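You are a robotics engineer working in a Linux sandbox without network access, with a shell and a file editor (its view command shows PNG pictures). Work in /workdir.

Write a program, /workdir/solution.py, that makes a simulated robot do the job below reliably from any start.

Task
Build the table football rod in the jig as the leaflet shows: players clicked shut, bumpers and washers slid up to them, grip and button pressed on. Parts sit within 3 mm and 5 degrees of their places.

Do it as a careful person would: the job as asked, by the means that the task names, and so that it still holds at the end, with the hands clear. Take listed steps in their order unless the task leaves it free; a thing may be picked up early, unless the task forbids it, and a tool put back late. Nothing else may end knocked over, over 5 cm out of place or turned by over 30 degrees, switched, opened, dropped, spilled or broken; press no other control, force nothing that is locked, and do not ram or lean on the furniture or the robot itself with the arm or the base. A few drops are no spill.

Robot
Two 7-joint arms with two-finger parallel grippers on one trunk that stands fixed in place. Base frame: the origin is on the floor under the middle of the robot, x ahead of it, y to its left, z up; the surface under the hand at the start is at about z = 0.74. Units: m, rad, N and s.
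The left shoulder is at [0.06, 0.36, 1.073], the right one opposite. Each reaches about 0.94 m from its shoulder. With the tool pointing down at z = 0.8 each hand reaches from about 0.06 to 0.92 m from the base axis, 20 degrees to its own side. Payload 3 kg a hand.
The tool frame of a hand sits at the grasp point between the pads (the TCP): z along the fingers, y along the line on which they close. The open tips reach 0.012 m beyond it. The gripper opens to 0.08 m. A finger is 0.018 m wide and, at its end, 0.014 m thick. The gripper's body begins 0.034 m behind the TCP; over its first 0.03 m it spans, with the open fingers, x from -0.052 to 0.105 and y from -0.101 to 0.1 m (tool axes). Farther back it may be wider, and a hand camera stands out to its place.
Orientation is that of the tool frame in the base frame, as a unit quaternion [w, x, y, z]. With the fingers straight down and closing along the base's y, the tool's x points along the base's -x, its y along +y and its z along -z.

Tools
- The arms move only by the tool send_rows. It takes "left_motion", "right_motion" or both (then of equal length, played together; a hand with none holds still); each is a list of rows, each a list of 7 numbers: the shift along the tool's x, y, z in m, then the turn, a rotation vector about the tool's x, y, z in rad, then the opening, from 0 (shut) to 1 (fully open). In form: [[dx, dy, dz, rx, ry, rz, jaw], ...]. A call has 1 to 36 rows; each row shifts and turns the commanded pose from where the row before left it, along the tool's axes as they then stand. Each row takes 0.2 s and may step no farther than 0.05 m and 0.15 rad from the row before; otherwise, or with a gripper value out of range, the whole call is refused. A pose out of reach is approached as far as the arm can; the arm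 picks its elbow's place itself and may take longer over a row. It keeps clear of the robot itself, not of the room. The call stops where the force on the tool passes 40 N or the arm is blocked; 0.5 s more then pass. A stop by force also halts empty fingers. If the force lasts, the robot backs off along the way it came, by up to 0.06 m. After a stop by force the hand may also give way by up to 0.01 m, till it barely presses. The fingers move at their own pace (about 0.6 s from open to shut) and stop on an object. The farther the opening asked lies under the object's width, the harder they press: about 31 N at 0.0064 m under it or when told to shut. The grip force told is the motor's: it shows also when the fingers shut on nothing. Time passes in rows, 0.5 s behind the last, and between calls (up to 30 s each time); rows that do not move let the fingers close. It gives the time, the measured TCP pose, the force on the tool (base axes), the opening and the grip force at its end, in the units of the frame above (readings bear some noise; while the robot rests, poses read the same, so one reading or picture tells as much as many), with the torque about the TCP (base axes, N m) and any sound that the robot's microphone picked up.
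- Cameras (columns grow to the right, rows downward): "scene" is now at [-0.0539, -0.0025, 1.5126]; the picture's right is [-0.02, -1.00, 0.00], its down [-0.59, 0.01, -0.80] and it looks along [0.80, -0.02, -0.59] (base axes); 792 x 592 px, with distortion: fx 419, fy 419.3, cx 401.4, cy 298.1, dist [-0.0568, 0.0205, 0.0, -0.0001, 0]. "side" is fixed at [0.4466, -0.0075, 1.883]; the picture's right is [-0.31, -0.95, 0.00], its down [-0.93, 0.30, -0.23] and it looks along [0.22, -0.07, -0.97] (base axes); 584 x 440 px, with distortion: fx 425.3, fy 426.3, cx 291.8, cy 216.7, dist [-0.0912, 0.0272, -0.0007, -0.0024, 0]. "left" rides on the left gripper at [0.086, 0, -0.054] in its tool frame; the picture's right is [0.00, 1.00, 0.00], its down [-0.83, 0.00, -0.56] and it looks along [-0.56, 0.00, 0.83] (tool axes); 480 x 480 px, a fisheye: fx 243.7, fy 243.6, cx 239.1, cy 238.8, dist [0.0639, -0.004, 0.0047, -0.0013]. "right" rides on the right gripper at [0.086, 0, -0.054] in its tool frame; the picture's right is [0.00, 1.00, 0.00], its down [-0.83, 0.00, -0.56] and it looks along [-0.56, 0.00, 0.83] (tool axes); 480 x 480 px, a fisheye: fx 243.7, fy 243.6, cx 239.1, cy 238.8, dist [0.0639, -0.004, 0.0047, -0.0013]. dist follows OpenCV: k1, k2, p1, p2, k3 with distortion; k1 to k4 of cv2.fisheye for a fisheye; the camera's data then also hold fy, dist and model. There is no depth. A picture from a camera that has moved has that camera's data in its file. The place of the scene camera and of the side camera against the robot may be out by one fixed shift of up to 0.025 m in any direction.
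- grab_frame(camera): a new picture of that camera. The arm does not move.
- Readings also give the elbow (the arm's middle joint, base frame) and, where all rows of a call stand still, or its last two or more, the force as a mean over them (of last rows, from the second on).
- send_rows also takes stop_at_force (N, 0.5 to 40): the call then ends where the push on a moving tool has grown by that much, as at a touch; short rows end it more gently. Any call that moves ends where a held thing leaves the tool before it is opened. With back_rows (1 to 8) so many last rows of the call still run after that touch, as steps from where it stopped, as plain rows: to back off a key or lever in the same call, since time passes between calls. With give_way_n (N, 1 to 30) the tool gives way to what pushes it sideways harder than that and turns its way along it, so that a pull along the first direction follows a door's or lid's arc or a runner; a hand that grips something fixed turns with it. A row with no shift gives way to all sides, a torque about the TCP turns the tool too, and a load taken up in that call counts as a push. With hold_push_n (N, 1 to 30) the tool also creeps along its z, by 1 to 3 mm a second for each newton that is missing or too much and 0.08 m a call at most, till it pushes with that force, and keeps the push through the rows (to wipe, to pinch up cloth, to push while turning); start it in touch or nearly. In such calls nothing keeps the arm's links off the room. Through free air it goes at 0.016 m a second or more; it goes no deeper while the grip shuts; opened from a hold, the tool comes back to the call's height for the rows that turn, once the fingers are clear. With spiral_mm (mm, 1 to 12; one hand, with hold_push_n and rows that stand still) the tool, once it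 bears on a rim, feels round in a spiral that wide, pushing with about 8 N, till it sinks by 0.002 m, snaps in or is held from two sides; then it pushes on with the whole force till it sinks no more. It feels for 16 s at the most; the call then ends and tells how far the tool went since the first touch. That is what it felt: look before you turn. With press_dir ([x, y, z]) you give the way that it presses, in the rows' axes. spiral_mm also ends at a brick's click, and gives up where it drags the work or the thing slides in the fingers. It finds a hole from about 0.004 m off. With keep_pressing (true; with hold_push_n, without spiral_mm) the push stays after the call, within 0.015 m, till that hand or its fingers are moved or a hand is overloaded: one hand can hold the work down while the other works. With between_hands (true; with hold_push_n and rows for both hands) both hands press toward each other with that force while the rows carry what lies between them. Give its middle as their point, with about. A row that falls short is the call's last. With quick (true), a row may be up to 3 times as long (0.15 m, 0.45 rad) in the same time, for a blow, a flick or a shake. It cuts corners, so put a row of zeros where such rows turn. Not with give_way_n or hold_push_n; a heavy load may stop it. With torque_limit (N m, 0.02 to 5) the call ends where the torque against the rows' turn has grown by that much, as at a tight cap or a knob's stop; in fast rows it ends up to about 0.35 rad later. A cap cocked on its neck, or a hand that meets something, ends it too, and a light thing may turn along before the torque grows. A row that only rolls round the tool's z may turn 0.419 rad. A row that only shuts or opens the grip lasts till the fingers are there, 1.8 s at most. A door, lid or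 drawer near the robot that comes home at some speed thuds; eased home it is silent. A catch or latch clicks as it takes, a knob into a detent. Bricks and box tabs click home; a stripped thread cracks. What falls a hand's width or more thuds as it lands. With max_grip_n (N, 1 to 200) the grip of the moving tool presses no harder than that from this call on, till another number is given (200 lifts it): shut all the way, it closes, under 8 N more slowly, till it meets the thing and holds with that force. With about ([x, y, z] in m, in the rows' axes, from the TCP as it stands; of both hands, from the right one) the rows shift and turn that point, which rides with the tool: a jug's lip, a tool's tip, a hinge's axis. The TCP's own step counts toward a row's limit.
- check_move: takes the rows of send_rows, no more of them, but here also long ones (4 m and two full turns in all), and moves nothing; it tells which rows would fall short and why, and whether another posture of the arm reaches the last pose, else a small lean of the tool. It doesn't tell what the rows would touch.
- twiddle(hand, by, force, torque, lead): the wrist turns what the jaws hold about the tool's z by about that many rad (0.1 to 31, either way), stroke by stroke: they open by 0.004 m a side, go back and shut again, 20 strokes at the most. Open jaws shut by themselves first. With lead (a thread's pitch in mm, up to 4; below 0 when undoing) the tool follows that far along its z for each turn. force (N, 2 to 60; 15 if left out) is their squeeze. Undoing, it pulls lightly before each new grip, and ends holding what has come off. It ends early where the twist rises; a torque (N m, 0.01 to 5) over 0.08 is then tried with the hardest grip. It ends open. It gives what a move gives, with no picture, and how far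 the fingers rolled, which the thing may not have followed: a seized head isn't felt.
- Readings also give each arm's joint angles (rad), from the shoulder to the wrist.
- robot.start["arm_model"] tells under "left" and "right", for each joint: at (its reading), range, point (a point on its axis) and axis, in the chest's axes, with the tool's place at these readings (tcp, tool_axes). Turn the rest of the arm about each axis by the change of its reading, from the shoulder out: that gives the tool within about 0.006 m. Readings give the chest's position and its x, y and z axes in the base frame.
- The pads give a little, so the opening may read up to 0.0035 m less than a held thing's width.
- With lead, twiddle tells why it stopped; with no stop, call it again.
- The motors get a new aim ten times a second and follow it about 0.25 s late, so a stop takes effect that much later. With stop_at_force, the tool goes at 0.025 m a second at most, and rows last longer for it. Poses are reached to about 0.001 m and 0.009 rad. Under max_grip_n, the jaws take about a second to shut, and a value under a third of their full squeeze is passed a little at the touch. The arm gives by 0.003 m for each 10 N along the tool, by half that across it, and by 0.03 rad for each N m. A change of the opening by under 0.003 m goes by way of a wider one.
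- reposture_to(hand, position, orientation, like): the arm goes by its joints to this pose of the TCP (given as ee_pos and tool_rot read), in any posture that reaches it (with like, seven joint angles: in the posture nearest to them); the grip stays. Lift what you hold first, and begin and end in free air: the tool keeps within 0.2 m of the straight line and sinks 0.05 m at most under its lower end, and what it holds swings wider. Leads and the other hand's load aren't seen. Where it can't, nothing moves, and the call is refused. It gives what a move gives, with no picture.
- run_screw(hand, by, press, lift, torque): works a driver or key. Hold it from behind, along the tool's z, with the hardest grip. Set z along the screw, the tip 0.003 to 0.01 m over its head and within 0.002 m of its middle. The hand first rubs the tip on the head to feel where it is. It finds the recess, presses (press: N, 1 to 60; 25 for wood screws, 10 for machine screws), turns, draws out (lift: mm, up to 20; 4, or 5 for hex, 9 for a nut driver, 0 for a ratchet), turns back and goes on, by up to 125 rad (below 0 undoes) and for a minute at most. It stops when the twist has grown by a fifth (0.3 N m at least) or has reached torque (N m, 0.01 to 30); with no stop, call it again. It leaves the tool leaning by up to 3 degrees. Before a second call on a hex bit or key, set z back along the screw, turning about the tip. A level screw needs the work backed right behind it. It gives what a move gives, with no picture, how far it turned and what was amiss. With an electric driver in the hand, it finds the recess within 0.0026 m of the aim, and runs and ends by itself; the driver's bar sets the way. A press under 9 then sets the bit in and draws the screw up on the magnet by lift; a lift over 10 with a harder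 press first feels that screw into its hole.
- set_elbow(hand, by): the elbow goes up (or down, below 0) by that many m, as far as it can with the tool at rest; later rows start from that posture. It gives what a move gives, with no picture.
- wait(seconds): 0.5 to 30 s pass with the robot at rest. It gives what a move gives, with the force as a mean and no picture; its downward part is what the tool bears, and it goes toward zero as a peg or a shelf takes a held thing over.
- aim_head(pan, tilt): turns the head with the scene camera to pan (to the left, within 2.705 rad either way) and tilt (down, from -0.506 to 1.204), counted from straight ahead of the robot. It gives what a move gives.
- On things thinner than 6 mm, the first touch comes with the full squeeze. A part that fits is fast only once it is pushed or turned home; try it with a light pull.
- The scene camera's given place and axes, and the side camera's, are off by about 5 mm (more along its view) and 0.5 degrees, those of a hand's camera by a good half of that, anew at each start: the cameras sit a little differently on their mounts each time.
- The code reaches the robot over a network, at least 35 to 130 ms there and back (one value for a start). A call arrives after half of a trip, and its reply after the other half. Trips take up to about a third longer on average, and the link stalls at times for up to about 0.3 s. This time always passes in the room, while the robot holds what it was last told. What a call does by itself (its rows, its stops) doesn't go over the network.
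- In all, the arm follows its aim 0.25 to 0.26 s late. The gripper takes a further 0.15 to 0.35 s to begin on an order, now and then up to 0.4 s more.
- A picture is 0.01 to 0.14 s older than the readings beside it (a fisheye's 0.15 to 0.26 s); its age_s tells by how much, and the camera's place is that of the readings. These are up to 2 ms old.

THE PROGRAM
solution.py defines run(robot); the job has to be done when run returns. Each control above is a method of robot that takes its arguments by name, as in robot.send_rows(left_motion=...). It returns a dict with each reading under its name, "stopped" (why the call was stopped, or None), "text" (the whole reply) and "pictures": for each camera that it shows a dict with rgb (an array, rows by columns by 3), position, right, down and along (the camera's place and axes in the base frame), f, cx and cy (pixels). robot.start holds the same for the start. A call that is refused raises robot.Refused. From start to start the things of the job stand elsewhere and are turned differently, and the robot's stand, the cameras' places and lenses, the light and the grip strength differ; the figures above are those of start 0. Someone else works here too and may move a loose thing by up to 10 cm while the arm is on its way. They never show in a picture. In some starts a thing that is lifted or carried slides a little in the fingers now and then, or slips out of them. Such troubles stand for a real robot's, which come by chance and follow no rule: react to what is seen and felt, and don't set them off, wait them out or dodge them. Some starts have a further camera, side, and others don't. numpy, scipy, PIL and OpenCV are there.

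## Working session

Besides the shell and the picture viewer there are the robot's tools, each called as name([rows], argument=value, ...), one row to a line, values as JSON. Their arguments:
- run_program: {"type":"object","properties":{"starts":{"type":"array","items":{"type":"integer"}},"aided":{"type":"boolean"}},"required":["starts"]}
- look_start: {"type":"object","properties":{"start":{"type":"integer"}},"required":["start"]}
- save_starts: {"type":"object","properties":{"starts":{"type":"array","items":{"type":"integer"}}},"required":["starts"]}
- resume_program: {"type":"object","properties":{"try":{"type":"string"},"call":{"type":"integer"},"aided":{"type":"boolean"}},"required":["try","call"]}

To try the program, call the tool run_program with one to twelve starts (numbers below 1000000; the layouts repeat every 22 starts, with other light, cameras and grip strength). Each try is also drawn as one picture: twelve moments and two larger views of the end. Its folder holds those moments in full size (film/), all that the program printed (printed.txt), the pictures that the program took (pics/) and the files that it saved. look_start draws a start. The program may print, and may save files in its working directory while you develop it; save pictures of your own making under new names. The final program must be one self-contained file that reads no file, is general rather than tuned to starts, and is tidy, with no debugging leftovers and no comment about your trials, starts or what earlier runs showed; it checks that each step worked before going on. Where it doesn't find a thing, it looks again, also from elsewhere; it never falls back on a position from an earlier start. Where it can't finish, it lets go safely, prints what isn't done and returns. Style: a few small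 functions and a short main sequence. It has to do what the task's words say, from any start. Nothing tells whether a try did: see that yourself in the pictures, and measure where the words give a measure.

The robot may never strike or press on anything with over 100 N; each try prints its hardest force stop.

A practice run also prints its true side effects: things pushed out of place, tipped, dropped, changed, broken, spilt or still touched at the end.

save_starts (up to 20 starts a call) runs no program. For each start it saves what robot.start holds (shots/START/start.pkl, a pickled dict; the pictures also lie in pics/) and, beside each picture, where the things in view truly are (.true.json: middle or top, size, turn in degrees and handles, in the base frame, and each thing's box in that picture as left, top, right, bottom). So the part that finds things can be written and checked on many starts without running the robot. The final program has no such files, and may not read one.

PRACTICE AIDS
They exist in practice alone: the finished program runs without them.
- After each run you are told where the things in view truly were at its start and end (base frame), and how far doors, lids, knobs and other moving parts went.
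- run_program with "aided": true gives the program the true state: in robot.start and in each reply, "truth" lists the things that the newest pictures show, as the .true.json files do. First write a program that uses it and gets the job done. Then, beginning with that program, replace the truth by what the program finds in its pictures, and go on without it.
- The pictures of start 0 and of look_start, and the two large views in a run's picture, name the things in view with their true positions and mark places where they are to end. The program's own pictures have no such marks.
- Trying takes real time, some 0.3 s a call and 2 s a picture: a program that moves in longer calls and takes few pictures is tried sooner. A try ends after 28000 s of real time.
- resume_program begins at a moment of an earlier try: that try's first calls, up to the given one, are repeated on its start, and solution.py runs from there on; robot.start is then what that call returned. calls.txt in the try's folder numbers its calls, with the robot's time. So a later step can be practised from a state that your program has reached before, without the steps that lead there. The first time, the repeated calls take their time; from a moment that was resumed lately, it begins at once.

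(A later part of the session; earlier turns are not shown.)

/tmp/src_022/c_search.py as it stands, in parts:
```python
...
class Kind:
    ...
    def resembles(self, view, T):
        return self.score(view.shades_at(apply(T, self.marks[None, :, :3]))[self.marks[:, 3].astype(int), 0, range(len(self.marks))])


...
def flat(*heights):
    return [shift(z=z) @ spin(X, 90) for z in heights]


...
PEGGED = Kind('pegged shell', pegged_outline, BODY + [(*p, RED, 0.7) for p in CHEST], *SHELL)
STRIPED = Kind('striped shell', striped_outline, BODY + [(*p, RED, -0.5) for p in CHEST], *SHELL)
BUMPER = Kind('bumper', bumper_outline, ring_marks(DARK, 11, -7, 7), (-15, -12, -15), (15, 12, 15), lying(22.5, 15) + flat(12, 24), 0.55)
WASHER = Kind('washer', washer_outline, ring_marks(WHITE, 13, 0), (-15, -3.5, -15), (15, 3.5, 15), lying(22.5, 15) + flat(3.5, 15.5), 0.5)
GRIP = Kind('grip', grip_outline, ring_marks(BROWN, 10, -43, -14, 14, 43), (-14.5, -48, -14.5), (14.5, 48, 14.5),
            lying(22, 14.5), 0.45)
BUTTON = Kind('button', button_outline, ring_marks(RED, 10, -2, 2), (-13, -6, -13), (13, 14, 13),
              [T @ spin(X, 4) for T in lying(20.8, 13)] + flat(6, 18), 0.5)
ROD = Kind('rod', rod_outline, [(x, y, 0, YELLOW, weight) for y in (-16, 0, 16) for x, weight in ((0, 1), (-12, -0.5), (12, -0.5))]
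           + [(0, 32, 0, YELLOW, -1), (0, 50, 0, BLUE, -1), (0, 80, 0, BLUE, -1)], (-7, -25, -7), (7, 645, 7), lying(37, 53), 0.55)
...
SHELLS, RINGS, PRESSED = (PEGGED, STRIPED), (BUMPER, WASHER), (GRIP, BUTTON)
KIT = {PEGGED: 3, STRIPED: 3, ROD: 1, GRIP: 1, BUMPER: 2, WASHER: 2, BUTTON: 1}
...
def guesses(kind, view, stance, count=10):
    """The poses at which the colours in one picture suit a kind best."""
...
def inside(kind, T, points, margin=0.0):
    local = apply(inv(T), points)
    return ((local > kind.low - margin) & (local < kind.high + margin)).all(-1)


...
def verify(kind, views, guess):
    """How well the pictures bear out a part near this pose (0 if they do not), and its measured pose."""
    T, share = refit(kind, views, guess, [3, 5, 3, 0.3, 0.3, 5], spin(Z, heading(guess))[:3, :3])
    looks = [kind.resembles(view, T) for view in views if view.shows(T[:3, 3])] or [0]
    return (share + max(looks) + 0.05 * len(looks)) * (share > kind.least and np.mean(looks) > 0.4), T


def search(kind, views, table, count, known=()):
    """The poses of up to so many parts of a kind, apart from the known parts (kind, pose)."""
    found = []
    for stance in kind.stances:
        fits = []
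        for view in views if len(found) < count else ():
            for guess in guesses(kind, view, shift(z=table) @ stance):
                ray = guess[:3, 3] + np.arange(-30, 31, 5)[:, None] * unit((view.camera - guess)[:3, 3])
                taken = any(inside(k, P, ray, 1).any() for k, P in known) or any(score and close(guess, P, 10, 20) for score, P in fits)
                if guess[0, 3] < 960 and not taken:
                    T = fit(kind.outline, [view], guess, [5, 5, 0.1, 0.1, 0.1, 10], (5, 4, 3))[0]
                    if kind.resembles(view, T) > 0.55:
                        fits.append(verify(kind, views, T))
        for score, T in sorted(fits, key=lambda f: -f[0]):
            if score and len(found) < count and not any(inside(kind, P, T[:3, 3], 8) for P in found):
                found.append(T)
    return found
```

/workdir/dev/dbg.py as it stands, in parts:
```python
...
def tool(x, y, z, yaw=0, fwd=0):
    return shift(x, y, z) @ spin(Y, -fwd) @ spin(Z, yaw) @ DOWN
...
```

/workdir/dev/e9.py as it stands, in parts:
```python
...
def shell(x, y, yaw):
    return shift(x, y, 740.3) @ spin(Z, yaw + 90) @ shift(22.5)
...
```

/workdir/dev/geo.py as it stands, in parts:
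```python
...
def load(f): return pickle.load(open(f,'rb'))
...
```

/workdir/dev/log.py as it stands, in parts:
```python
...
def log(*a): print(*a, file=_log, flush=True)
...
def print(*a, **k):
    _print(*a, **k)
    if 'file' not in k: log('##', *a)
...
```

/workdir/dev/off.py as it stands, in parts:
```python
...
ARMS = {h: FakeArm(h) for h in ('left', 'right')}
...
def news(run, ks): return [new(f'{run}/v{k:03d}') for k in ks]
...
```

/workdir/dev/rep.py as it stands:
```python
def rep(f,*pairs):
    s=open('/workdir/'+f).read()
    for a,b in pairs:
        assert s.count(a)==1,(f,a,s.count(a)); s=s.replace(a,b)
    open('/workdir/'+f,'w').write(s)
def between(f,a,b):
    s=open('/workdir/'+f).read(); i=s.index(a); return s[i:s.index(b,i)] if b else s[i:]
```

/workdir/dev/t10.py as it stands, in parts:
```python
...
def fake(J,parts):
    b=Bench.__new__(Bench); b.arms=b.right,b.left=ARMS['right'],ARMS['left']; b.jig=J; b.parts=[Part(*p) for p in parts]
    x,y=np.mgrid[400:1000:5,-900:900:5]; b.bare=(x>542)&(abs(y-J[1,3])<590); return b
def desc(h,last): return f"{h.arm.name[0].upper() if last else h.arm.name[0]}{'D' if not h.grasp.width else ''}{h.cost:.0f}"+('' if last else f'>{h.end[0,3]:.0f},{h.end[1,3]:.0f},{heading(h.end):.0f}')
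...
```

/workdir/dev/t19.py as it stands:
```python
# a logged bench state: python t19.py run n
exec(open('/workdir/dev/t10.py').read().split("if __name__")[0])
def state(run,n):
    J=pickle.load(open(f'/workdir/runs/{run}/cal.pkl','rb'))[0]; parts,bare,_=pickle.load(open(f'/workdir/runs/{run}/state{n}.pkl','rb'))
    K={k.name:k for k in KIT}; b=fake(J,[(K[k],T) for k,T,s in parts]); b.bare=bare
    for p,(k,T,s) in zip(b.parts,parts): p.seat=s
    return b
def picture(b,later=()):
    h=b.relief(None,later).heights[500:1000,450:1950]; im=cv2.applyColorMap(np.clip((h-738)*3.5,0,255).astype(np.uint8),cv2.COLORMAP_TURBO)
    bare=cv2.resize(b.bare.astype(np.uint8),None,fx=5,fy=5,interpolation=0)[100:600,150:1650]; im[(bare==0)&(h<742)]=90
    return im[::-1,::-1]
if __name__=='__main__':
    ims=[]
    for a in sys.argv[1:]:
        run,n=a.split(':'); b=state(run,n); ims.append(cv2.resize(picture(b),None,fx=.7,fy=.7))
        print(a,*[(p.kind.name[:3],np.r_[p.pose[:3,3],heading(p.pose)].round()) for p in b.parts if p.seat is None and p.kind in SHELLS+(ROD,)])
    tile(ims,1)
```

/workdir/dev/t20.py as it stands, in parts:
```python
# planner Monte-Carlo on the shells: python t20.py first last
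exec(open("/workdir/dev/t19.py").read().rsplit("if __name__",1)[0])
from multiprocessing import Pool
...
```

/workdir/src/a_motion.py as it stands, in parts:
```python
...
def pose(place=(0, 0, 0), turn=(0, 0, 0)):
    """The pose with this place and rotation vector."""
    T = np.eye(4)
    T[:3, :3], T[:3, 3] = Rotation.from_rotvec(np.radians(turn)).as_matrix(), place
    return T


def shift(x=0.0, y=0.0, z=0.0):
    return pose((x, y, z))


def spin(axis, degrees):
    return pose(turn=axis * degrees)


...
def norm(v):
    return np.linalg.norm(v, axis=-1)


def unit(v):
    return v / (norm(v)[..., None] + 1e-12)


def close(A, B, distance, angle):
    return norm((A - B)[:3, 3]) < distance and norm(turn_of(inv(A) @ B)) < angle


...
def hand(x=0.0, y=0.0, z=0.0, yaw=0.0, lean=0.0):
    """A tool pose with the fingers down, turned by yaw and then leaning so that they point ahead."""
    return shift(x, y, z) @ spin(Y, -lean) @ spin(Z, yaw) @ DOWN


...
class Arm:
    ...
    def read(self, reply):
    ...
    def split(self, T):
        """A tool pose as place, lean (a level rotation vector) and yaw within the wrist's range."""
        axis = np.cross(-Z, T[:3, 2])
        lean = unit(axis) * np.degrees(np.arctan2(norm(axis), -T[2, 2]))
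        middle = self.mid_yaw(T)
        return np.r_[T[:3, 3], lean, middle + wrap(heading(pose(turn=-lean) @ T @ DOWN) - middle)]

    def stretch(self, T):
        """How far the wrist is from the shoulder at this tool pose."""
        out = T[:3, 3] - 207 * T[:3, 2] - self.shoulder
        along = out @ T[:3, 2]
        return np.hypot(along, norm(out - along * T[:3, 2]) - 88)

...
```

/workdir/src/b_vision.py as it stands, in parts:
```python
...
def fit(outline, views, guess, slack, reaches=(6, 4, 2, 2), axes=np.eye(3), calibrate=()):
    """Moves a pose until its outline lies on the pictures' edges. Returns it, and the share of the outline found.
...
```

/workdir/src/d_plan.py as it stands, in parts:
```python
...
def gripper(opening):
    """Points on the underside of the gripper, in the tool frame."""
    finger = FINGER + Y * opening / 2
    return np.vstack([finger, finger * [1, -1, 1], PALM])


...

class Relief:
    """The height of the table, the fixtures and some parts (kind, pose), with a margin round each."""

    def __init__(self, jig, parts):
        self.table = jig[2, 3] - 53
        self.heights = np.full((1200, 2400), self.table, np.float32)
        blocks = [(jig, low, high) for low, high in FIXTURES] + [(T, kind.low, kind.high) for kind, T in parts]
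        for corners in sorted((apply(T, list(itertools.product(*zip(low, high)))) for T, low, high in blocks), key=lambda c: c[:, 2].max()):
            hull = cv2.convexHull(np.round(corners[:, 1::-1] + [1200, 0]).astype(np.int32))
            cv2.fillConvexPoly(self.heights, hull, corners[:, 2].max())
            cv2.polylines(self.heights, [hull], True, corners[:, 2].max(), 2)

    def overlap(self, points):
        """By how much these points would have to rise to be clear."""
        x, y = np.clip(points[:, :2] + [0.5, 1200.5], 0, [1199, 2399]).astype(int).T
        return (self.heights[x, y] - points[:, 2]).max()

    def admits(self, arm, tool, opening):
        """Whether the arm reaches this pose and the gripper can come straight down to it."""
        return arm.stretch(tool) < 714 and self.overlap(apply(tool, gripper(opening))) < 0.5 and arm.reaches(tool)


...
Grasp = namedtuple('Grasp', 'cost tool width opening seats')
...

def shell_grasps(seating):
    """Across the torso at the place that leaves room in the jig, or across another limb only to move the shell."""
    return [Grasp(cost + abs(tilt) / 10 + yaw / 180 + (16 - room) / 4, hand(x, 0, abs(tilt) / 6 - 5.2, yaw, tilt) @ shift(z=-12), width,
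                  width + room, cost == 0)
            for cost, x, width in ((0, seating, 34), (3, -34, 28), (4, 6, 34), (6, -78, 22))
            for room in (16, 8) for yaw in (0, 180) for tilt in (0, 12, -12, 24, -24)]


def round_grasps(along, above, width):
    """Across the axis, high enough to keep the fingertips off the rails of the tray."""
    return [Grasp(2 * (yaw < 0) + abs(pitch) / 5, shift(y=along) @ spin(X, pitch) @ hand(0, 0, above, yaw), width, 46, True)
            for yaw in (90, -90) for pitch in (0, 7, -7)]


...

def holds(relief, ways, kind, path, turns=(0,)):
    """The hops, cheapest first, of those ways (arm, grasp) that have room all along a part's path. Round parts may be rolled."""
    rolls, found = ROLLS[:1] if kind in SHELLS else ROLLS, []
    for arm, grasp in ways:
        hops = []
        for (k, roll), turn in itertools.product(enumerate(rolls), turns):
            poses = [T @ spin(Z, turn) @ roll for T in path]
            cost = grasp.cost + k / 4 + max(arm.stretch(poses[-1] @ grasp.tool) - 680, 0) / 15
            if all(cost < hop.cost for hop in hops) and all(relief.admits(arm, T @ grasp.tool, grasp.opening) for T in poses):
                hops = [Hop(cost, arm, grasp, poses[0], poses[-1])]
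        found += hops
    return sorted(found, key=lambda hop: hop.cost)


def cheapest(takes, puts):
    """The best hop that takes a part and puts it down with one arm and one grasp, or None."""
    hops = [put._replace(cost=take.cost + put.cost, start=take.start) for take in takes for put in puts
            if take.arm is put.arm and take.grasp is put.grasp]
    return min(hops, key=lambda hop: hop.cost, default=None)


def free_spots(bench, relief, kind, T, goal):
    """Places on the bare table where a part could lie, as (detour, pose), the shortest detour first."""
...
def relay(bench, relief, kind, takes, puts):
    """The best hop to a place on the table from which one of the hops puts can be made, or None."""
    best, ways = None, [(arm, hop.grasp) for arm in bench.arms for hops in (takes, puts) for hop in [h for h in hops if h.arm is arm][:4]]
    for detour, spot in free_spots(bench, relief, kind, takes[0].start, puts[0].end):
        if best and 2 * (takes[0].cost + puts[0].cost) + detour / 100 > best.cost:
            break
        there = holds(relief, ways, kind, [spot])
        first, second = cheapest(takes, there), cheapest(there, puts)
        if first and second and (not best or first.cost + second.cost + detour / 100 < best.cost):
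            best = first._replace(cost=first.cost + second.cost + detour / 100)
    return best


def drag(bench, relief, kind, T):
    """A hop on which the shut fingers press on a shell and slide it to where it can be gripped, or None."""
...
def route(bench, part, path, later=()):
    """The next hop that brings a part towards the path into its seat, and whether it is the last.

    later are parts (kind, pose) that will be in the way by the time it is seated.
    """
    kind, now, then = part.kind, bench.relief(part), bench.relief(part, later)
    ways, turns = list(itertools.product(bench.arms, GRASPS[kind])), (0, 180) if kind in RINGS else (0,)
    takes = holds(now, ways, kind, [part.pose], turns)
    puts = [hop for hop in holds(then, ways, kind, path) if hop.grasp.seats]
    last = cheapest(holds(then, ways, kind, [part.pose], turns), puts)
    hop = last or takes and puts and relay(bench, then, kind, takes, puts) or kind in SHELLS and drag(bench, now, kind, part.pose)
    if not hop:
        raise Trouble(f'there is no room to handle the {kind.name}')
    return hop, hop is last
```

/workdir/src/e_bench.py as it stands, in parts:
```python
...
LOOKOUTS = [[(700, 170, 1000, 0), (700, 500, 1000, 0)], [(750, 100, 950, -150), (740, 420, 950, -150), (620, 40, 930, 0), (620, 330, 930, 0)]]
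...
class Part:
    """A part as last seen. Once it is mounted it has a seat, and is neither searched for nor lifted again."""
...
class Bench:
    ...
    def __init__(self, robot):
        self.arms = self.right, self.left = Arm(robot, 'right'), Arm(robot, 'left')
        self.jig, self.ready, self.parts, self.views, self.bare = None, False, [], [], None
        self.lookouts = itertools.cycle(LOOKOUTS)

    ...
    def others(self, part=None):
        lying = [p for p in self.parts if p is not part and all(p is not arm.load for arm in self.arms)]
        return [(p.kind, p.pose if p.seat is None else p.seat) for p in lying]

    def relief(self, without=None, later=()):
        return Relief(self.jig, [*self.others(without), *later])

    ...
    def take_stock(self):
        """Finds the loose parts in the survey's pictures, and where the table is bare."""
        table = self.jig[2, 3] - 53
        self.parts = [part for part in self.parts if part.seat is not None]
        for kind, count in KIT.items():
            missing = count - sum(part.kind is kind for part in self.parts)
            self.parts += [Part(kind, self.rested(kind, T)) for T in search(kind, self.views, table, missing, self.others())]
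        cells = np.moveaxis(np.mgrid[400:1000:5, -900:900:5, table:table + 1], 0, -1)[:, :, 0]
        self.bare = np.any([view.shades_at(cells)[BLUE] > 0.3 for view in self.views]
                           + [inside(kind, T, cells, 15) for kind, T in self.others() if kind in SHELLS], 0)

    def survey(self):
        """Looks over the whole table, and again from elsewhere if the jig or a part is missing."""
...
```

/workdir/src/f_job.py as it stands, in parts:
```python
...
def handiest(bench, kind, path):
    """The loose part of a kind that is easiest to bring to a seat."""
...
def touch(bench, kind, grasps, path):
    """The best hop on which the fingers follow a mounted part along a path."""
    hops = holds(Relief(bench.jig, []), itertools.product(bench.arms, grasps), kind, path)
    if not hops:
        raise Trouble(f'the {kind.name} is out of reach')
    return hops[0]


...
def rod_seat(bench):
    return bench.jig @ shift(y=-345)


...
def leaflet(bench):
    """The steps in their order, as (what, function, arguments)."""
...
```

```bash
cd /workdir && cp -r src /tmp/src_026 && python3 - <<'E'
exec(open('dev/rep.py').read())
rep('src/c_search.py',
(between('src/c_search.py','def search(','    return found'),'''def search(kind, views, table, count, known=()):
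    """The poses of up to so many parts of a kind, apart from the known parts (kind, pose). The usual stance is tried first."""
    found, fits = [], []
    for stances, leeway in (kind.stances[:1], 4), (kind.stances[1:], np.inf):
        for stance, view in itertools.product(stances, views if len(found) < count else ()):
            for guess in guesses(kind, view, shift(z=table) @ stance):
                ray = guess[:3, 3] + np.arange(-30, 31, 5)[:, None] * unit((view.camera - guess)[:3, 3])
                taken = any(inside(k, P, ray, 1).any() for k, P in known) or any(score and close(guess, P, 7, 20) for score, P in fits)
                if guess[0, 3] < 960 and not taken:
                    T = fit(kind.outline, [view], guess, [5, 5, 0.1, 0.1, 0.1, 10], (5, 4, 3))[0]
                    if kind.resembles(view, T) > 0.55:
                        fits.append(verify(kind, views, T))
        for score, T in sorted(fits, key=lambda f: -f[0]):
            new = len(found) < count and not any(inside(kind, P, T[:3, 3], 8) for P in found)
            if score and new and abs(T[2, 3] - table - kind.stances[0][2, 3]) < leeway:
                found.append(T)
'''))
f='src/c_search.py' if 'class Relief' in open('src/c_search.py').read() else 'src/d_plan.py'
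rep(f,
('''    """The height of the table, the fixtures and some parts (kind, pose), with a margin round each."""

    def __init__(self, jig, parts):
''','''    """The height of the table from its front edge on, the fixtures and some parts (kind, pose), with a margin round each."""

    def __init__(self, jig, parts=(), front=0):
'''),
("""np.float32)
        blocks""","""np.float32)
        self.heights[:front] = 0
        blocks"""))
rep('src/d_plan.py',
(between('src/d_plan.py','def round_grasps','PRESSES'),'''def round_grasps(along, above, width, on_end):
    """Across the axis, with the fingertips off the rails of the tray or higher still, or from one end for a part that lies flat."""
    return [Grasp(2 * (yaw < 0) + abs(pitch) / 5 + higher + (16 - room) / 4, shift(y=along) @ spin(X, pitch) @ hand(0, 0, above + higher, yaw),
                  width, 30 + room, True) for higher in (0, max(9 - above, 1)) for room in (16, 8) for yaw in (90, -90) for pitch in (0, 7, -7)
            ] + [Grasp(8, shift(y=on_end) @ spin(X, -90) @ hand(yaw=90), width, 42, False)]


def face_grasps(width):
    """By the two faces of a ring, only to move it."""
    return [Grasp(6, hand(0, 0, 5, yaw), width, width + 14, False) for yaw in (0, 180)]


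GRASPS = {PEGGED: shell_grasps(-12), STRIPED: shell_grasps(-19.5), GRIP: round_grasps(15, 5.8, 29, 48), BUTTON: round_grasps(-6.5, 7.5, 26, 7.2),
          BUMPER: round_grasps(0, 5.3, 30, 13) + face_grasps(24), WASHER: round_grasps(0, 5.3, 30, 9.5) + face_grasps(7)}
'''),
("def holds(relief, ways, kind, path, turns=(0,)):","def holds(relief, ways, kind, path, turns=(np.eye(4),)):"),
("poses = [T @ spin(Z, turn) @ roll for T in path]","poses = [T @ turn @ roll for T in path]"),
("""def holds(""",'''def symmetries(kind, T):
    """The turns that leave a part, lying as it does, the same to the gripper."""
    if abs(T[2, 1]) > 0.7:
        return [spin(Y, roll) for roll in range(0, 360, 45)]
    return [spin(Z, turn) for turn in ((0, 180) if kind in RINGS else (0,))]


def holds('''),
("    ways, turns = list(itertools.product(bench.arms, GRASPS[kind])), (0, 180) if kind in RINGS else (0,)\n",
 "    ways, turns = list(itertools.product(bench.arms, GRASPS[kind])), symmetries(kind, part.pose)\n"),
(between('src/d_plan.py',"    best, ways = None,","        if first and second"),"""    best, (ways_in, ways_out) = None, ([(arm, hop.grasp) for arm in bench.arms for hop in [h for h in hops if h.arm is arm][:4]]
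                                       for hops in (takes, puts))
    for detour, spot in free_spots(bench, relief, kind, takes[0].start, puts[0].end):
        if best and 2 * (takes[0].cost + puts[0].cost) + detour / 100 > best.cost:
            break
        first = cheapest(takes, holds(relief, ways_in, kind, [spot]))
        second = first and cheapest(holds(relief, ways_out, kind, [spot]), puts)
"""),
("        if first and second and","        if second and"))
rep('src/e_bench.py',
("return Relief(self.jig, [*self.others(without), *later])","return Relief(self.jig, [*self.others(without), *later], self.front)"),
("        self.lookouts = itertools.cycle(LOOKOUTS)","        self.lookouts, self.front = itertools.cycle(LOOKOUTS), 0"),
("""if kind in SHELLS], 0)
""","""if kind in SHELLS], 0)
        self.front = 390 + 5 * np.argmax(self.bare.sum(1) > 50)
"""))
rep('src/f_job.py',("Relief(bench.jig, [])","Relief(bench.jig)"))
rep('dev/t10.py',("b.bare=(x>542)","b.front=535; b.bare=(x>542)"))
E
cat > dev/t21.py <<'E'
# offline search + planning for the dropped round parts of a run's last survey
exec(open("/workdir/dev/t19.py").read().rsplit("if __name__",1)[0])
from multiprocessing import Pool
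import re
def one(run):
    L=open(f'/workdir/runs/{run}/log.txt').read(); k=int(re.findall(r'search pegged v(\d+)',L)[-1]); out=[]
    J,m=pickle.load(open(f'/workdir/runs/{run}/cal.pkl','rb'))
    for h in m: ARMS[h].mount=m[h]
    b=fake(J,[]); b.views=news(run,range(k,k+4)); t=time.time(); b.take_stock(); out.append(f'{run} front {b.front} {time.time()-t:.0f}s')
    for p in b.parts:
        if p.kind in SHELLS: p.seat=p.pose=b.jig@shift(0,170*(b.parts.index(p)%3-1),6.5)
        if p.kind is ROD: p.seat=p.pose=rod_seat(b)
    for what,f,*a in leaflet(b)[8:14]:
        kind,seat,lead=a; path=[seat@shift(y=-lead),seat@shift(y=30-lead)]; t=time.time(); s=''
        try:
            p=handiest(b,kind,path); s=f'{p.pose[:3,3].round()} axis {(p.pose[:3,1]*10).round()} '
            for _ in range(4):
                h,last=route(b,p,path); s+=desc(h,last)+' '; p.pose=h.end
                if last: break
            p.seat=p.pose=seat
        except Trouble as e: s+=str(e)
        out.append(f'  {what} {s} {time.time()-t:.0f}s')
    return '\n'.join(out)
with Pool(2) as P: print(*P.map(one,sys.argv[1:],1),sep='\n')
E
OMP_NUM_THREADS=1 python3 dev/t21.py 026_start1 026_start9 026_start14 026_start6 | sed 's/  */ /g'
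```

```text
026_start1 front 530 20s
 right bumper [824. 446. 762.] axis [-10. -0. 0.] l10>685,-40,90 R0 2s
 left bumper [753. 281. 751.] axis [ 0. 0. 10.] l21>575,240,90 L0 2s
 right washer [ 766. -454. 759.] axis [ 1. 10. 0.] R6 0s
 left washer [677. 71. 744.] axis [-0. 0. 10.] there is no room to handle the washer 1s
 grip no grip is to be seen 0s
 button [ 641. -202. 761.] axis [-0. 10. 1.] R0 0s
026_start9 front 530 26s
 right bumper [841. 450. 763.] axis [-10. 0. 0.] l11>685,40,90 R0 1s
 left bumper [683. 258. 754.] axis [-8. -6. 0.] L9 0s
 right washer [642. 255. 763.] axis [ 0. 10. 0.] R14 0s
 left washer [ 651. -126. 763.] axis [ 2. 10. 0.] there is no room to handle the washer 0s
 grip [ 708. -134. 769.] axis [-7. 7. 0.] there is no room to handle the grip 0s
 button [696. -48. 748.] axis [-0. 0. 10.] there is no room to handle the button 1s
026_start14 front 530 23s
 right bumper [825. 411. 763.] axis [10. 0. 0.] l11>695,80,-135 R1 3s
 left bumper [676. -47. 752.] axis [-0. -0. 10.] r21>575,0,90 L1 2s
 right washer [ 679. -600. 763.] axis [-10. -1. 0.] R0 1s
 left washer [789. 146. 763.] axis [-4. 9. 0.] L1 0s
 grip [ 793. -487. 751.] axis [ 0. 10. 0.] there is no room to handle the grip 0s
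 button [ 774. -544. 761.] axis [-0. 10. 1.] there is no room to handle the button 0s
026_start6 front 530 24s
 right bumper [683. 177. 755.] axis [ 5. -9. -0.] R3 0s
 left bumper no bumper is to be seen 0s
 right washer [639. 34. 763.] axis [ 0. 10. 0.] R0 0s
 left washer [631. 43. 749.] axis [ 0. -0. 10.] there is no room to handle the washer 1s
 grip no grip is to be seen 0s
 button [ 642. -260. 761.] axis [ 0. 10. 1.] R0 0s
```

```bash
cd /workdir && sed -i "s/k=int(re.findall(r'search pegged v(\\\\d+)',L)\[-1\]); out=\[\]/k,c=map(int,re.findall(r'search pegged v(\\\\d+) (\\\\d+)',L)[-1]); out=[]/; s/range(k,k+4)/range(k,k+c)/; s/front {b.front}/{c} views {len(b.parts)} parts front {b.front}/" dev/t21.py && OMP_NUM_THREADS=1 python3 dev/t21.py 026_start1 026_start9 026_start14 026_start6 | sed 's/  */ /g'
```

```text
026_start1 8 views 13 parts front 530 52s
 right bumper [ 692. -399. 755.] axis [-0. 10. 0.] R0 1s
 left bumper [752. 280. 752.] axis [ 0. 0. 10.] l21>575,240,90 L0 2s
 right washer [ 765. -454. 755.] axis [ -1. -10. -0.] R13 0s
 left washer [677. 71. 745.] axis [-0. 0. 10.] there is no room to handle the washer 1s
 grip [ 688. -265. 754.] axis [ 1. 10. 0.] R13 0s
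 button [ 641. -202. 761.] axis [-0. 10. 1.] R0 0s
026_start9 12 views 13 parts front 530 120s
 right bumper [683. 258. 755.] axis [-8. -6. 0.] l15>685,40,90 R1 1s
 left bumper [ 686. -158. 755.] axis [-0. 10. -0.] there is no room to handle the bumper 0s
 right washer [642. 256. 763.] axis [ 0. 10. 0.] R14 0s
 left washer [ 655. -136. 756.] axis [ 0. 10. 0.] there is no room to handle the washer 0s
 grip [ 708. -134. 768.] axis [-7. 7. 0.] there is no room to handle the grip 0s
 button [696. -48. 747.] axis [-0. -0. 10.] there is no room to handle the button 1s
026_start14 12 views 13 parts front 530 106s
 right bumper [ 681. -373. 752.] axis [ 0. 0. 10.] r20>575,-440,90 R0 3s
 left bumper [676. -47. 752.] axis [-0. -0. 10.] r21>575,0,90 L1 2s
 right washer [ 642. -365. 763.] axis [ 0. 10. 0.] R0 1s
 left washer [790. 150. 756.] axis [ 0. 10. 0.] L1 0s
 grip [ 794. -487. 755.] axis [ 0. 10. -0.] there is no room to handle the grip 0s
 button [ 772. -548. 747.] axis [-0. 0. 10.] there is no room to handle the button 0s
026_start6 12 views 12 parts front 530 131s
 right bumper [683. 177. 755.] axis [-4. 9. 0.] R3 0s
 left bumper [ 690. -301. 755.] axis [-5. -9. 0.] there is no room to handle the bumper 0s
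 right washer [636. 36. 763.] axis [ 0. 10. 0.] R0 0s
 left washer [ 639. -315. 763.] axis [ 0. 10. 0.] r15>685,-80,90 L1 1s
 grip no grip is to be seen 0s
 button [ 641. -259. 761.] axis [ 0. 10. 1.] R0 0s
```

```bash
cd /workdir && python3 - <<'E'
exec(open('dev/rep.py').read())
rep('src/d_plan.py',
(between('src/d_plan.py','def shell_grasps','PRESSES'),'''def pinches(tips, width, cost):
    """Grasps with the fingertips at a pose, closing along its y. Only those that cost nothing extra can seat the part."""
    return [Grasp(cost + abs(tilt) / 10 + yaw / 180 + (16 - room) / 4, tips @ hand(0, 0, abs(tilt) / 6, yaw, tilt) @ shift(z=-12), width,
                  width + room, cost == 0) for room in (16, 8) for yaw in (0, 180) for tilt in (0, 12, -12, 24, -24)]


def shell_grasps(seating):
    """Across the torso at the place that leaves room in the jig, or elsewhere to move the shell."""
    places = (seating, 34, 0), (-34, 28, 3), (6, 34, 4), (-78, 22, 6)
    return [grasp for x, width, cost in places for grasp in pinches(shift(x, 0, -5.2), width, cost)]


def round_grasps(along, above, width):
    """Across the axis, high enough to keep the fingertips off the rails of the tray."""
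    return [Grasp(2 * (yaw < 0) + abs(pitch) / 5, shift(y=along) @ spin(X, pitch) @ hand(0, 0, above, yaw), width, 46, True)
            for yaw in (90, -90) for pitch in (0, 7, -7)]


def stray_grasps(width, alongs, flat_depth=None, thickness=None):
    """For a round part that has left the tray: across it as it lies on its side or flat, or by its faces."""
    places = [(shift(0, along, -3) @ spin(Z, 90), width) for along in alongs]
    places += [(shift(y=-flat_depth) @ spin(X, -90) @ spin(Z, 90), width)] if flat_depth is not None else []
    places += [(np.eye(4), thickness)] if thickness else []
    return [grasp for tips, size in places for grasp in pinches(tips, size, 6)]


GRASPS = {PEGGED: shell_grasps(-12), STRIPED: shell_grasps(-19.5),
          BUMPER: round_grasps(0, 5.3, 30) + stray_grasps(30, [0], -1, 24), WASHER: round_grasps(0, 5.3, 30) + stray_grasps(30, [0], 2.3, 7),
          GRIP: round_grasps(15, 5.8, 29) + stray_grasps(29, [0, -33, 33]), BUTTON: round_grasps(-6.5, 7.5, 26) + stray_grasps(26, [0], 4)}
'''),
(between('src/d_plan.py',"    takes = holds(now, ways","    if not hop:"),"""    puts = holds(then, [(arm, grasp) for arm, grasp in ways if grasp.seats], kind, path)
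    last = cheapest(holds(then, [(hop.arm, hop.grasp) for hop in puts], kind, [part.pose], turns), puts)
    if last:
        return last, True
    takes = holds(now, ways, kind, [part.pose], turns)
    hop = takes and puts and relay(bench, then, kind, takes, puts) or kind in SHELLS and drag(bench, now, kind, part.pose)
"""),
("return hop, hop is last","return hop, False"))
rep('src/c_search.py' if 'class Relief' in open('src/c_search.py').read() else 'src/d_plan.py',
("return arm.stretch(tool) < 714 and self.overlap","return tool[2, 2] < 0.05 and self.overlap"))
s=open('dev/t21.py').read()
s=s.replace("t=time.time(); b.take_stock();","t=time.time(); cache=f'/tmp/stock_{run}.pkl'; K={k.name:k for k in KIT}\n    try: P,b.bare,b.front=pickle.load(open(cache,'rb')); b.parts=[Part(K[k],T) for k,T in P]\n    except FileNotFoundError: b.take_stock(); pickle.dump(([(p.kind.name,p.pose) for p in b.parts],b.bare,b.front),open(cache,'wb'))\n    pass;")
s=s.replace("s+=desc(h,last)+' '","s+=desc(h,last)+('' if last else f' lean {norm(h.arm.split(h.start@h.grasp.tool)[3:6]):.0f}>{norm(h.arm.split(h.end@h.grasp.tool)[3:6]):.0f} w{h.grasp.width}')+' '")
open('dev/t21.py','w').write(s)
E
OMP_NUM_THREADS=1 python3 dev/t21.py 026_start1 026_start9 026_start14 026_start6 | sed 's/  */ /g'
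```

```text
026_start1 8 views 13 parts front 530 68s
 right bumper [ 692. -399. 755.] axis [-0. 10. 0.] R0 2s
 left bumper [752. 280. 752.] axis [ 0. 0. 10.] l17>575,240,90 lean 0>90 w30 L0 5s
 right washer [ 765. -454. 755.] axis [ -1. -10. -0.] r13>745,-480,90 lean 0>0 w7 R0 2s
 left washer [677. 71. 745.] axis [-0. 0. 10.] r18>585,80,90 lean 12>78 w30 L0 4s
 grip [ 688. -265. 754.] axis [ 1. 10. 0.] r15>715,-440,90 lean 0>0 w29 R0 1s
 button [ 641. -202. 761.] axis [-0. 10. 1.] R0 0s
026_start9 12 views 13 parts front 530 159s
 right bumper [683. 258. 755.] axis [-8. -6. 0.] l20>685,40,90 lean 14>0 w30 R1 1s
 left bumper [ 686. -158. 755.] axis [-0. 10. -0.] there is no room to handle the bumper 0s
 right washer [642. 256. 763.] axis [ 0. 10. 0.] l6>605,160,90 lean 5>0 w30 R0 2s
 left washer [ 655. -136. 756.] axis [ 0. 10. 0.] l20>685,120,90 lean 20>5 w7 L0 1s
 grip [ 708. -134. 768.] axis [-7. 7. 0.] r15>735,-240,-90 lean 5>0 w29 R0 1s
 button [696. -48. 747.] axis [-0. -0. 10.] r19>585,-160,90 lean 12>78 w26 R0 5s
026_start14 12 views 13 parts front 530 139s
 right bumper [ 681. -373. 752.] axis [ 0. 0. 10.] r16>575,-440,90 lean 0>90 w30 R0 5s
 left bumper [676. -47. 752.] axis [-0. -0. 10.] r17>575,0,90 lean 0>90 w30 L1 4s
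 right washer [ 642. -365. 763.] axis [ 0. 10. 0.] R0 1s
 left washer [790. 150. 756.] axis [ 0. 10. 0.] L1 0s
 grip [ 794. -487. 755.] axis [ 0. 10. -0.] there is no room to handle the grip 0s
 button [ 772. -548. 747.] axis [-0. 0. 10.] r20>575,-480,90 lean 12>78 w26 R1 4s
026_start6 12 views 12 parts front 530 148s
 right bumper [683. 177. 755.] axis [-4. 9. 0.] R3 1s
 left bumper [ 690. -301. 755.] axis [-5. -9. 0.] r18>685,-80,90 lean 5>0 w24 L1 1s
 right washer [ 639. -315. 763.] axis [ 0. 10. 0.] R0 0s
 left washer [636. 36. 763.] axis [ 0. 10. 0.] L1 0s
 grip no grip is to be seen 0s
 button [ 641. -259. 761.] axis [ 0. 10. 1.] R0 0s
```

```bash
cd /workdir && ls src dev && wc -l src/*.py && cat dev/build.sh && cat src/a_motion.py
```

```text
dev:
ba.py
base.py
build.sh
dbg.py
e1.py
e10.py
e11.py
e2.py
e3.py
e4.py
e5.py
e6.py
e7.py
e8.py
e9.py
fitdev.py
geo.py
lay.py
log.py
m0.npy
m2.py
m_nest.py
mont.py
mount_left.npy
mount_right.npy
off.py
p1_motion.py
rep.py
roundfit.py
shellfit.py
show.sh
sum.py
t1.py
t10.py
t11.py
t12.py
t13.py
t14.py
t15.py
t16.py
t17.py
t18.py
t19.py
t2.py
t20.py
t21.py
t3.py
t4.py
t5.py
t6.py
t7.py
t8.py
t9.py
x_drop.py

src:
a_motion.py
b_vision.py
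c_search.py
d_plan.py
e_bench.py
f_job.py
  214 src/a_motion.py
  244 src/b_vision.py
  117 src/c_search.py
  177 src/d_plan.py
  130 src/e_bench.py
  370 src/f_job.py
 1252 total
#!/bin/sh
cd /workdir; cat src/[a-z]_*.py dev/log.py > solution.py; python3 -m pyflakes solution.py 2>/dev/null; python3 -c "import ast;ast.parse(open('solution.py').read())"
"""Builds the table football rod in its jig with two arms, guided by the hand cameras and by feel.

Lengths are in mm, angles in degrees and poses 4 x 4 matrices in the base frame.
"""
import functools
import itertools
from collections import namedtuple

import cv2
import numpy as np
from scipy.spatial.transform import Rotation

X, Y, Z = np.eye(3)


class Trouble(Exception):
    """A step did not work."""


# ---------------------------------------------------------------- poses

def pose(place=(0, 0, 0), turn=(0, 0, 0)):
    """The pose with this place and rotation vector."""
    T = np.eye(4)
    T[:3, :3], T[:3, 3] = Rotation.from_rotvec(np.radians(turn)).as_matrix(), place
    return T


def shift(x=0.0, y=0.0, z=0.0):
    return pose((x, y, z))


def spin(axis, degrees):
    return pose(turn=axis * degrees)


def raised(T, by):
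    return shift(z=by) @ T


def inv(T):
    return np.linalg.inv(T)


def apply(T, points):
    return np.asarray(points) @ T[:3, :3].T + T[:3, 3]


def turn_of(T):
    return np.degrees(Rotation.from_matrix(T[:3, :3]).as_rotvec())


def moved(T, by, turn=(0, 0, 0)):
    """T shifted and turned about its own origin, both in base axes."""
    return pose(T[:3, 3] + by, turn) @ pose(-T[:3, 3]) @ T


def heading(T):
    return np.degrees(np.arctan2(T[1, 0], T[0, 0]))


def wrap(degrees):
    return (degrees + 180) % 360 - 180


def norm(v):
    return np.linalg.norm(v, axis=-1)


def unit(v):
    return v / (norm(v)[..., None] + 1e-12)


def close(A, B, distance, angle):
    return norm((A - B)[:3, 3]) < distance and norm(turn_of(inv(A) @ B)) < angle


DOWN = spin(Y, 180)


def hand(x=0.0, y=0.0, z=0.0, yaw=0.0, lean=0.0):
    """A tool pose with the fingers down, turned by yaw and then leaning so that they point ahead."""
    return shift(x, y, z) @ spin(Y, -lean) @ spin(Z, yaw) @ DOWN


# ---------------------------------------------------------------- the arms

CAMERA = shift(86, 0, -54) @ spin(Y, -34.23) @ spin(Z, 90)


class Arm:
    """One arm: its last reading, its aim and opening, its camera's mount, its load and the load's pose in the hand."""

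    def __init__(self, robot, name):
        self.robot, self.name, self.mount = robot, name, CAMERA
        self.side = 1 if name == 'left' else -1
        self.shoulder = 1000 * (np.array(robot.start['chest position']) + robot.start['arm_model'][name]['point'][0])
        self.load, self.held, self.snapped, self.popped = None, None, False, False
        self.read(robot.start)
        self.aim, self.opening = self.pose, self.width

    def read(self, reply):
        w, x, y, z = reply[self.name + '_tool_rot']
        turn = np.degrees(Rotation.from_quat([x, y, z, w]).as_rotvec())
        self.pose = pose(1000 * np.array(reply[self.name + '_ee_pos']), turn)
        self.force = np.array(reply[self.name + '_ft_force'])
        self.width = 1000 * reply[self.name + '_width']
        sounds = reply['text'].partition('heard:')[2].split('\n')[0]
        self.snapped = (self.snapped or 'snap' in sounds) and 'pop' not in sounds.rpartition('snap')[2]
        self.popped |= 'pop' in sounds
        self.reply = reply

    def unwind(self):
        """Goes back to the first posture where the upper arm has wound round, and leaves the tool where it is."""
        joints = self.name + '_joint angles'
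        if abs(self.reply[joints][2]) > 1.1:
            self.read(self.robot.reposture_to(hand=self.name, position=self.reply[self.name + '_ee_pos'],
                                              orientation=self.reply[self.name + '_tool_rot'], like=self.robot.start[joints]))
            self.aim = self.pose

    def mid_yaw(self, T):
        """The yaw at which the last wrist joint stands in the middle of its range."""
        out = T[:3, 3] - 207 * T[:3, 2] - self.shoulder
        return np.degrees(np.arctan2(out[1], out[0])) - 45 * self.side

    def split(self, T):
        """A tool pose as place, lean (a level rotation vector) and yaw within the wrist's range."""
        axis = np.cross(-Z, T[:3, 2])
        lean = unit(axis) * np.degrees(np.arctan2(norm(axis), -T[2, 2]))
        middle = self.mid_yaw(T)
        return np.r_[T[:3, 3], lean, middle + wrap(heading(pose(turn=-lean) @ T @ DOWN) - middle)]

    def stretch(self, T):
        """How far the wrist is from the shoulder at this tool pose."""
        out = T[:3, 3] - 207 * T[:3, 2] - self.shoulder
        along = out @ T[:3, 2]
        return np.hypot(along, norm(out - along * T[:3, 2]) - 88)

    def reaches(self, T, spare=0.0):
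        return self.stretch(T) < 714 - spare and abs(self.split(T)[6] - self.mid_yaw(T)) < 155


def leg(starts, goals, step):
    """Poses along straight lines, equally many for each arm."""
    ends = {arm: (arm.split(starts[arm]), arm.split(goal)) for arm, goal in goals.items()}
    rows = max(max(norm(b[:3] - a[:3]) / step, (norm(b[3:6] - a[3:6]) + abs(b[6] - a[6])) / 8) for a, b in ends.values())
    return {arm: [pose(s[:3], s[3:6]) @ spin(Z, s[6]) @ DOWN for s in np.linspace(a, b, int(rows) + 2)[1:]]
            for arm, (a, b) in ends.items()}


def play(paths, **options):
    """Sends each arm through its list of poses. Returns why it stopped early, or None."""
    for first in range(0, len(next(iter(paths.values()))), 36):
        motion = {}
        for arm, path in paths.items():
            rows = motion[arm.name + '_motion'] = []
            for T in path[first:first + 36]:
                step, arm.aim = inv(arm.aim) @ T, T
                rows.append([*(step[:3, 3] / 1000).tolist(), *np.radians(turn_of(step)).tolist(), min(arm.opening / 80, 1.0)])
        reply = arm.robot.send_rows(**motion, **options)
        cut = reply['stopped'] or ('out of reach' if 'out of reach' in reply['text'] else None)
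        for arm in paths:
            arm.read(reply)
            if cut or 'hold_push_n' in options:
                arm.aim = arm.pose
        if cut:
            return cut
    return None


def move(*stages, step=40, rest=0, **options):
    """Moves through stages, each a dict of arm: pose, then stands still for some rows."""
    paths = {arm: [arm.aim] for arm in stages[0]}
    for goals in stages:
        for arm, poses in leg({arm: path[-1] for arm, path in paths.items()}, goals, step).items():
            paths[arm] += poses + poses[-1:]
    return play({arm: path[1:] + path[-1:] * rest for arm, path in paths.items()}, **options)


def go(*stages, **options):
    """A move that has to get to its end."""
    cut = move(*stages, **options)
    if cut:
        raise Trouble(cut)


def towards(goals, gain=1.0):
    """The aims that make up for so much of the way from the measured poses to the goals."""
    return {arm: moved(arm.aim, gain * (goal - arm.pose)[:3, 3], gain * turn_of(goal @ inv(arm.pose))) for arm, goal in goals.items()}


def settle(goals, within=0.6):
    """Corrects the aims until the measured poses are within so many mm and degrees of the goals."""
    for gain in 1.0, 0.6, 0.5:
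        if not all(close(arm.pose, goal, within, within) for arm, goal in goals.items()):
            go(towards(goals, gain))


def creep(goals, way, force, stride=4, step=1):
    """Comes to the goals along a straight way, correcting the aims at every stride. Returns whether the tools bore on something."""
    for share in np.linspace(1, 0, int(np.ceil(norm(way) / stride)) + 1):
        poses = {arm: moved(goal, -share * way) for arm, goal in goals.items()}
        if all(move(towards(poses), step=step, stop_at_force=force) for _ in range(2)):
            return True
    return False


def set_jaws(arms, opening):
    """Opens or shuts the fingers and waits for them."""
    for arm in arms:
        arm.opening = opening
    return play({arm: [arm.aim] * 6 for arm in arms})
```

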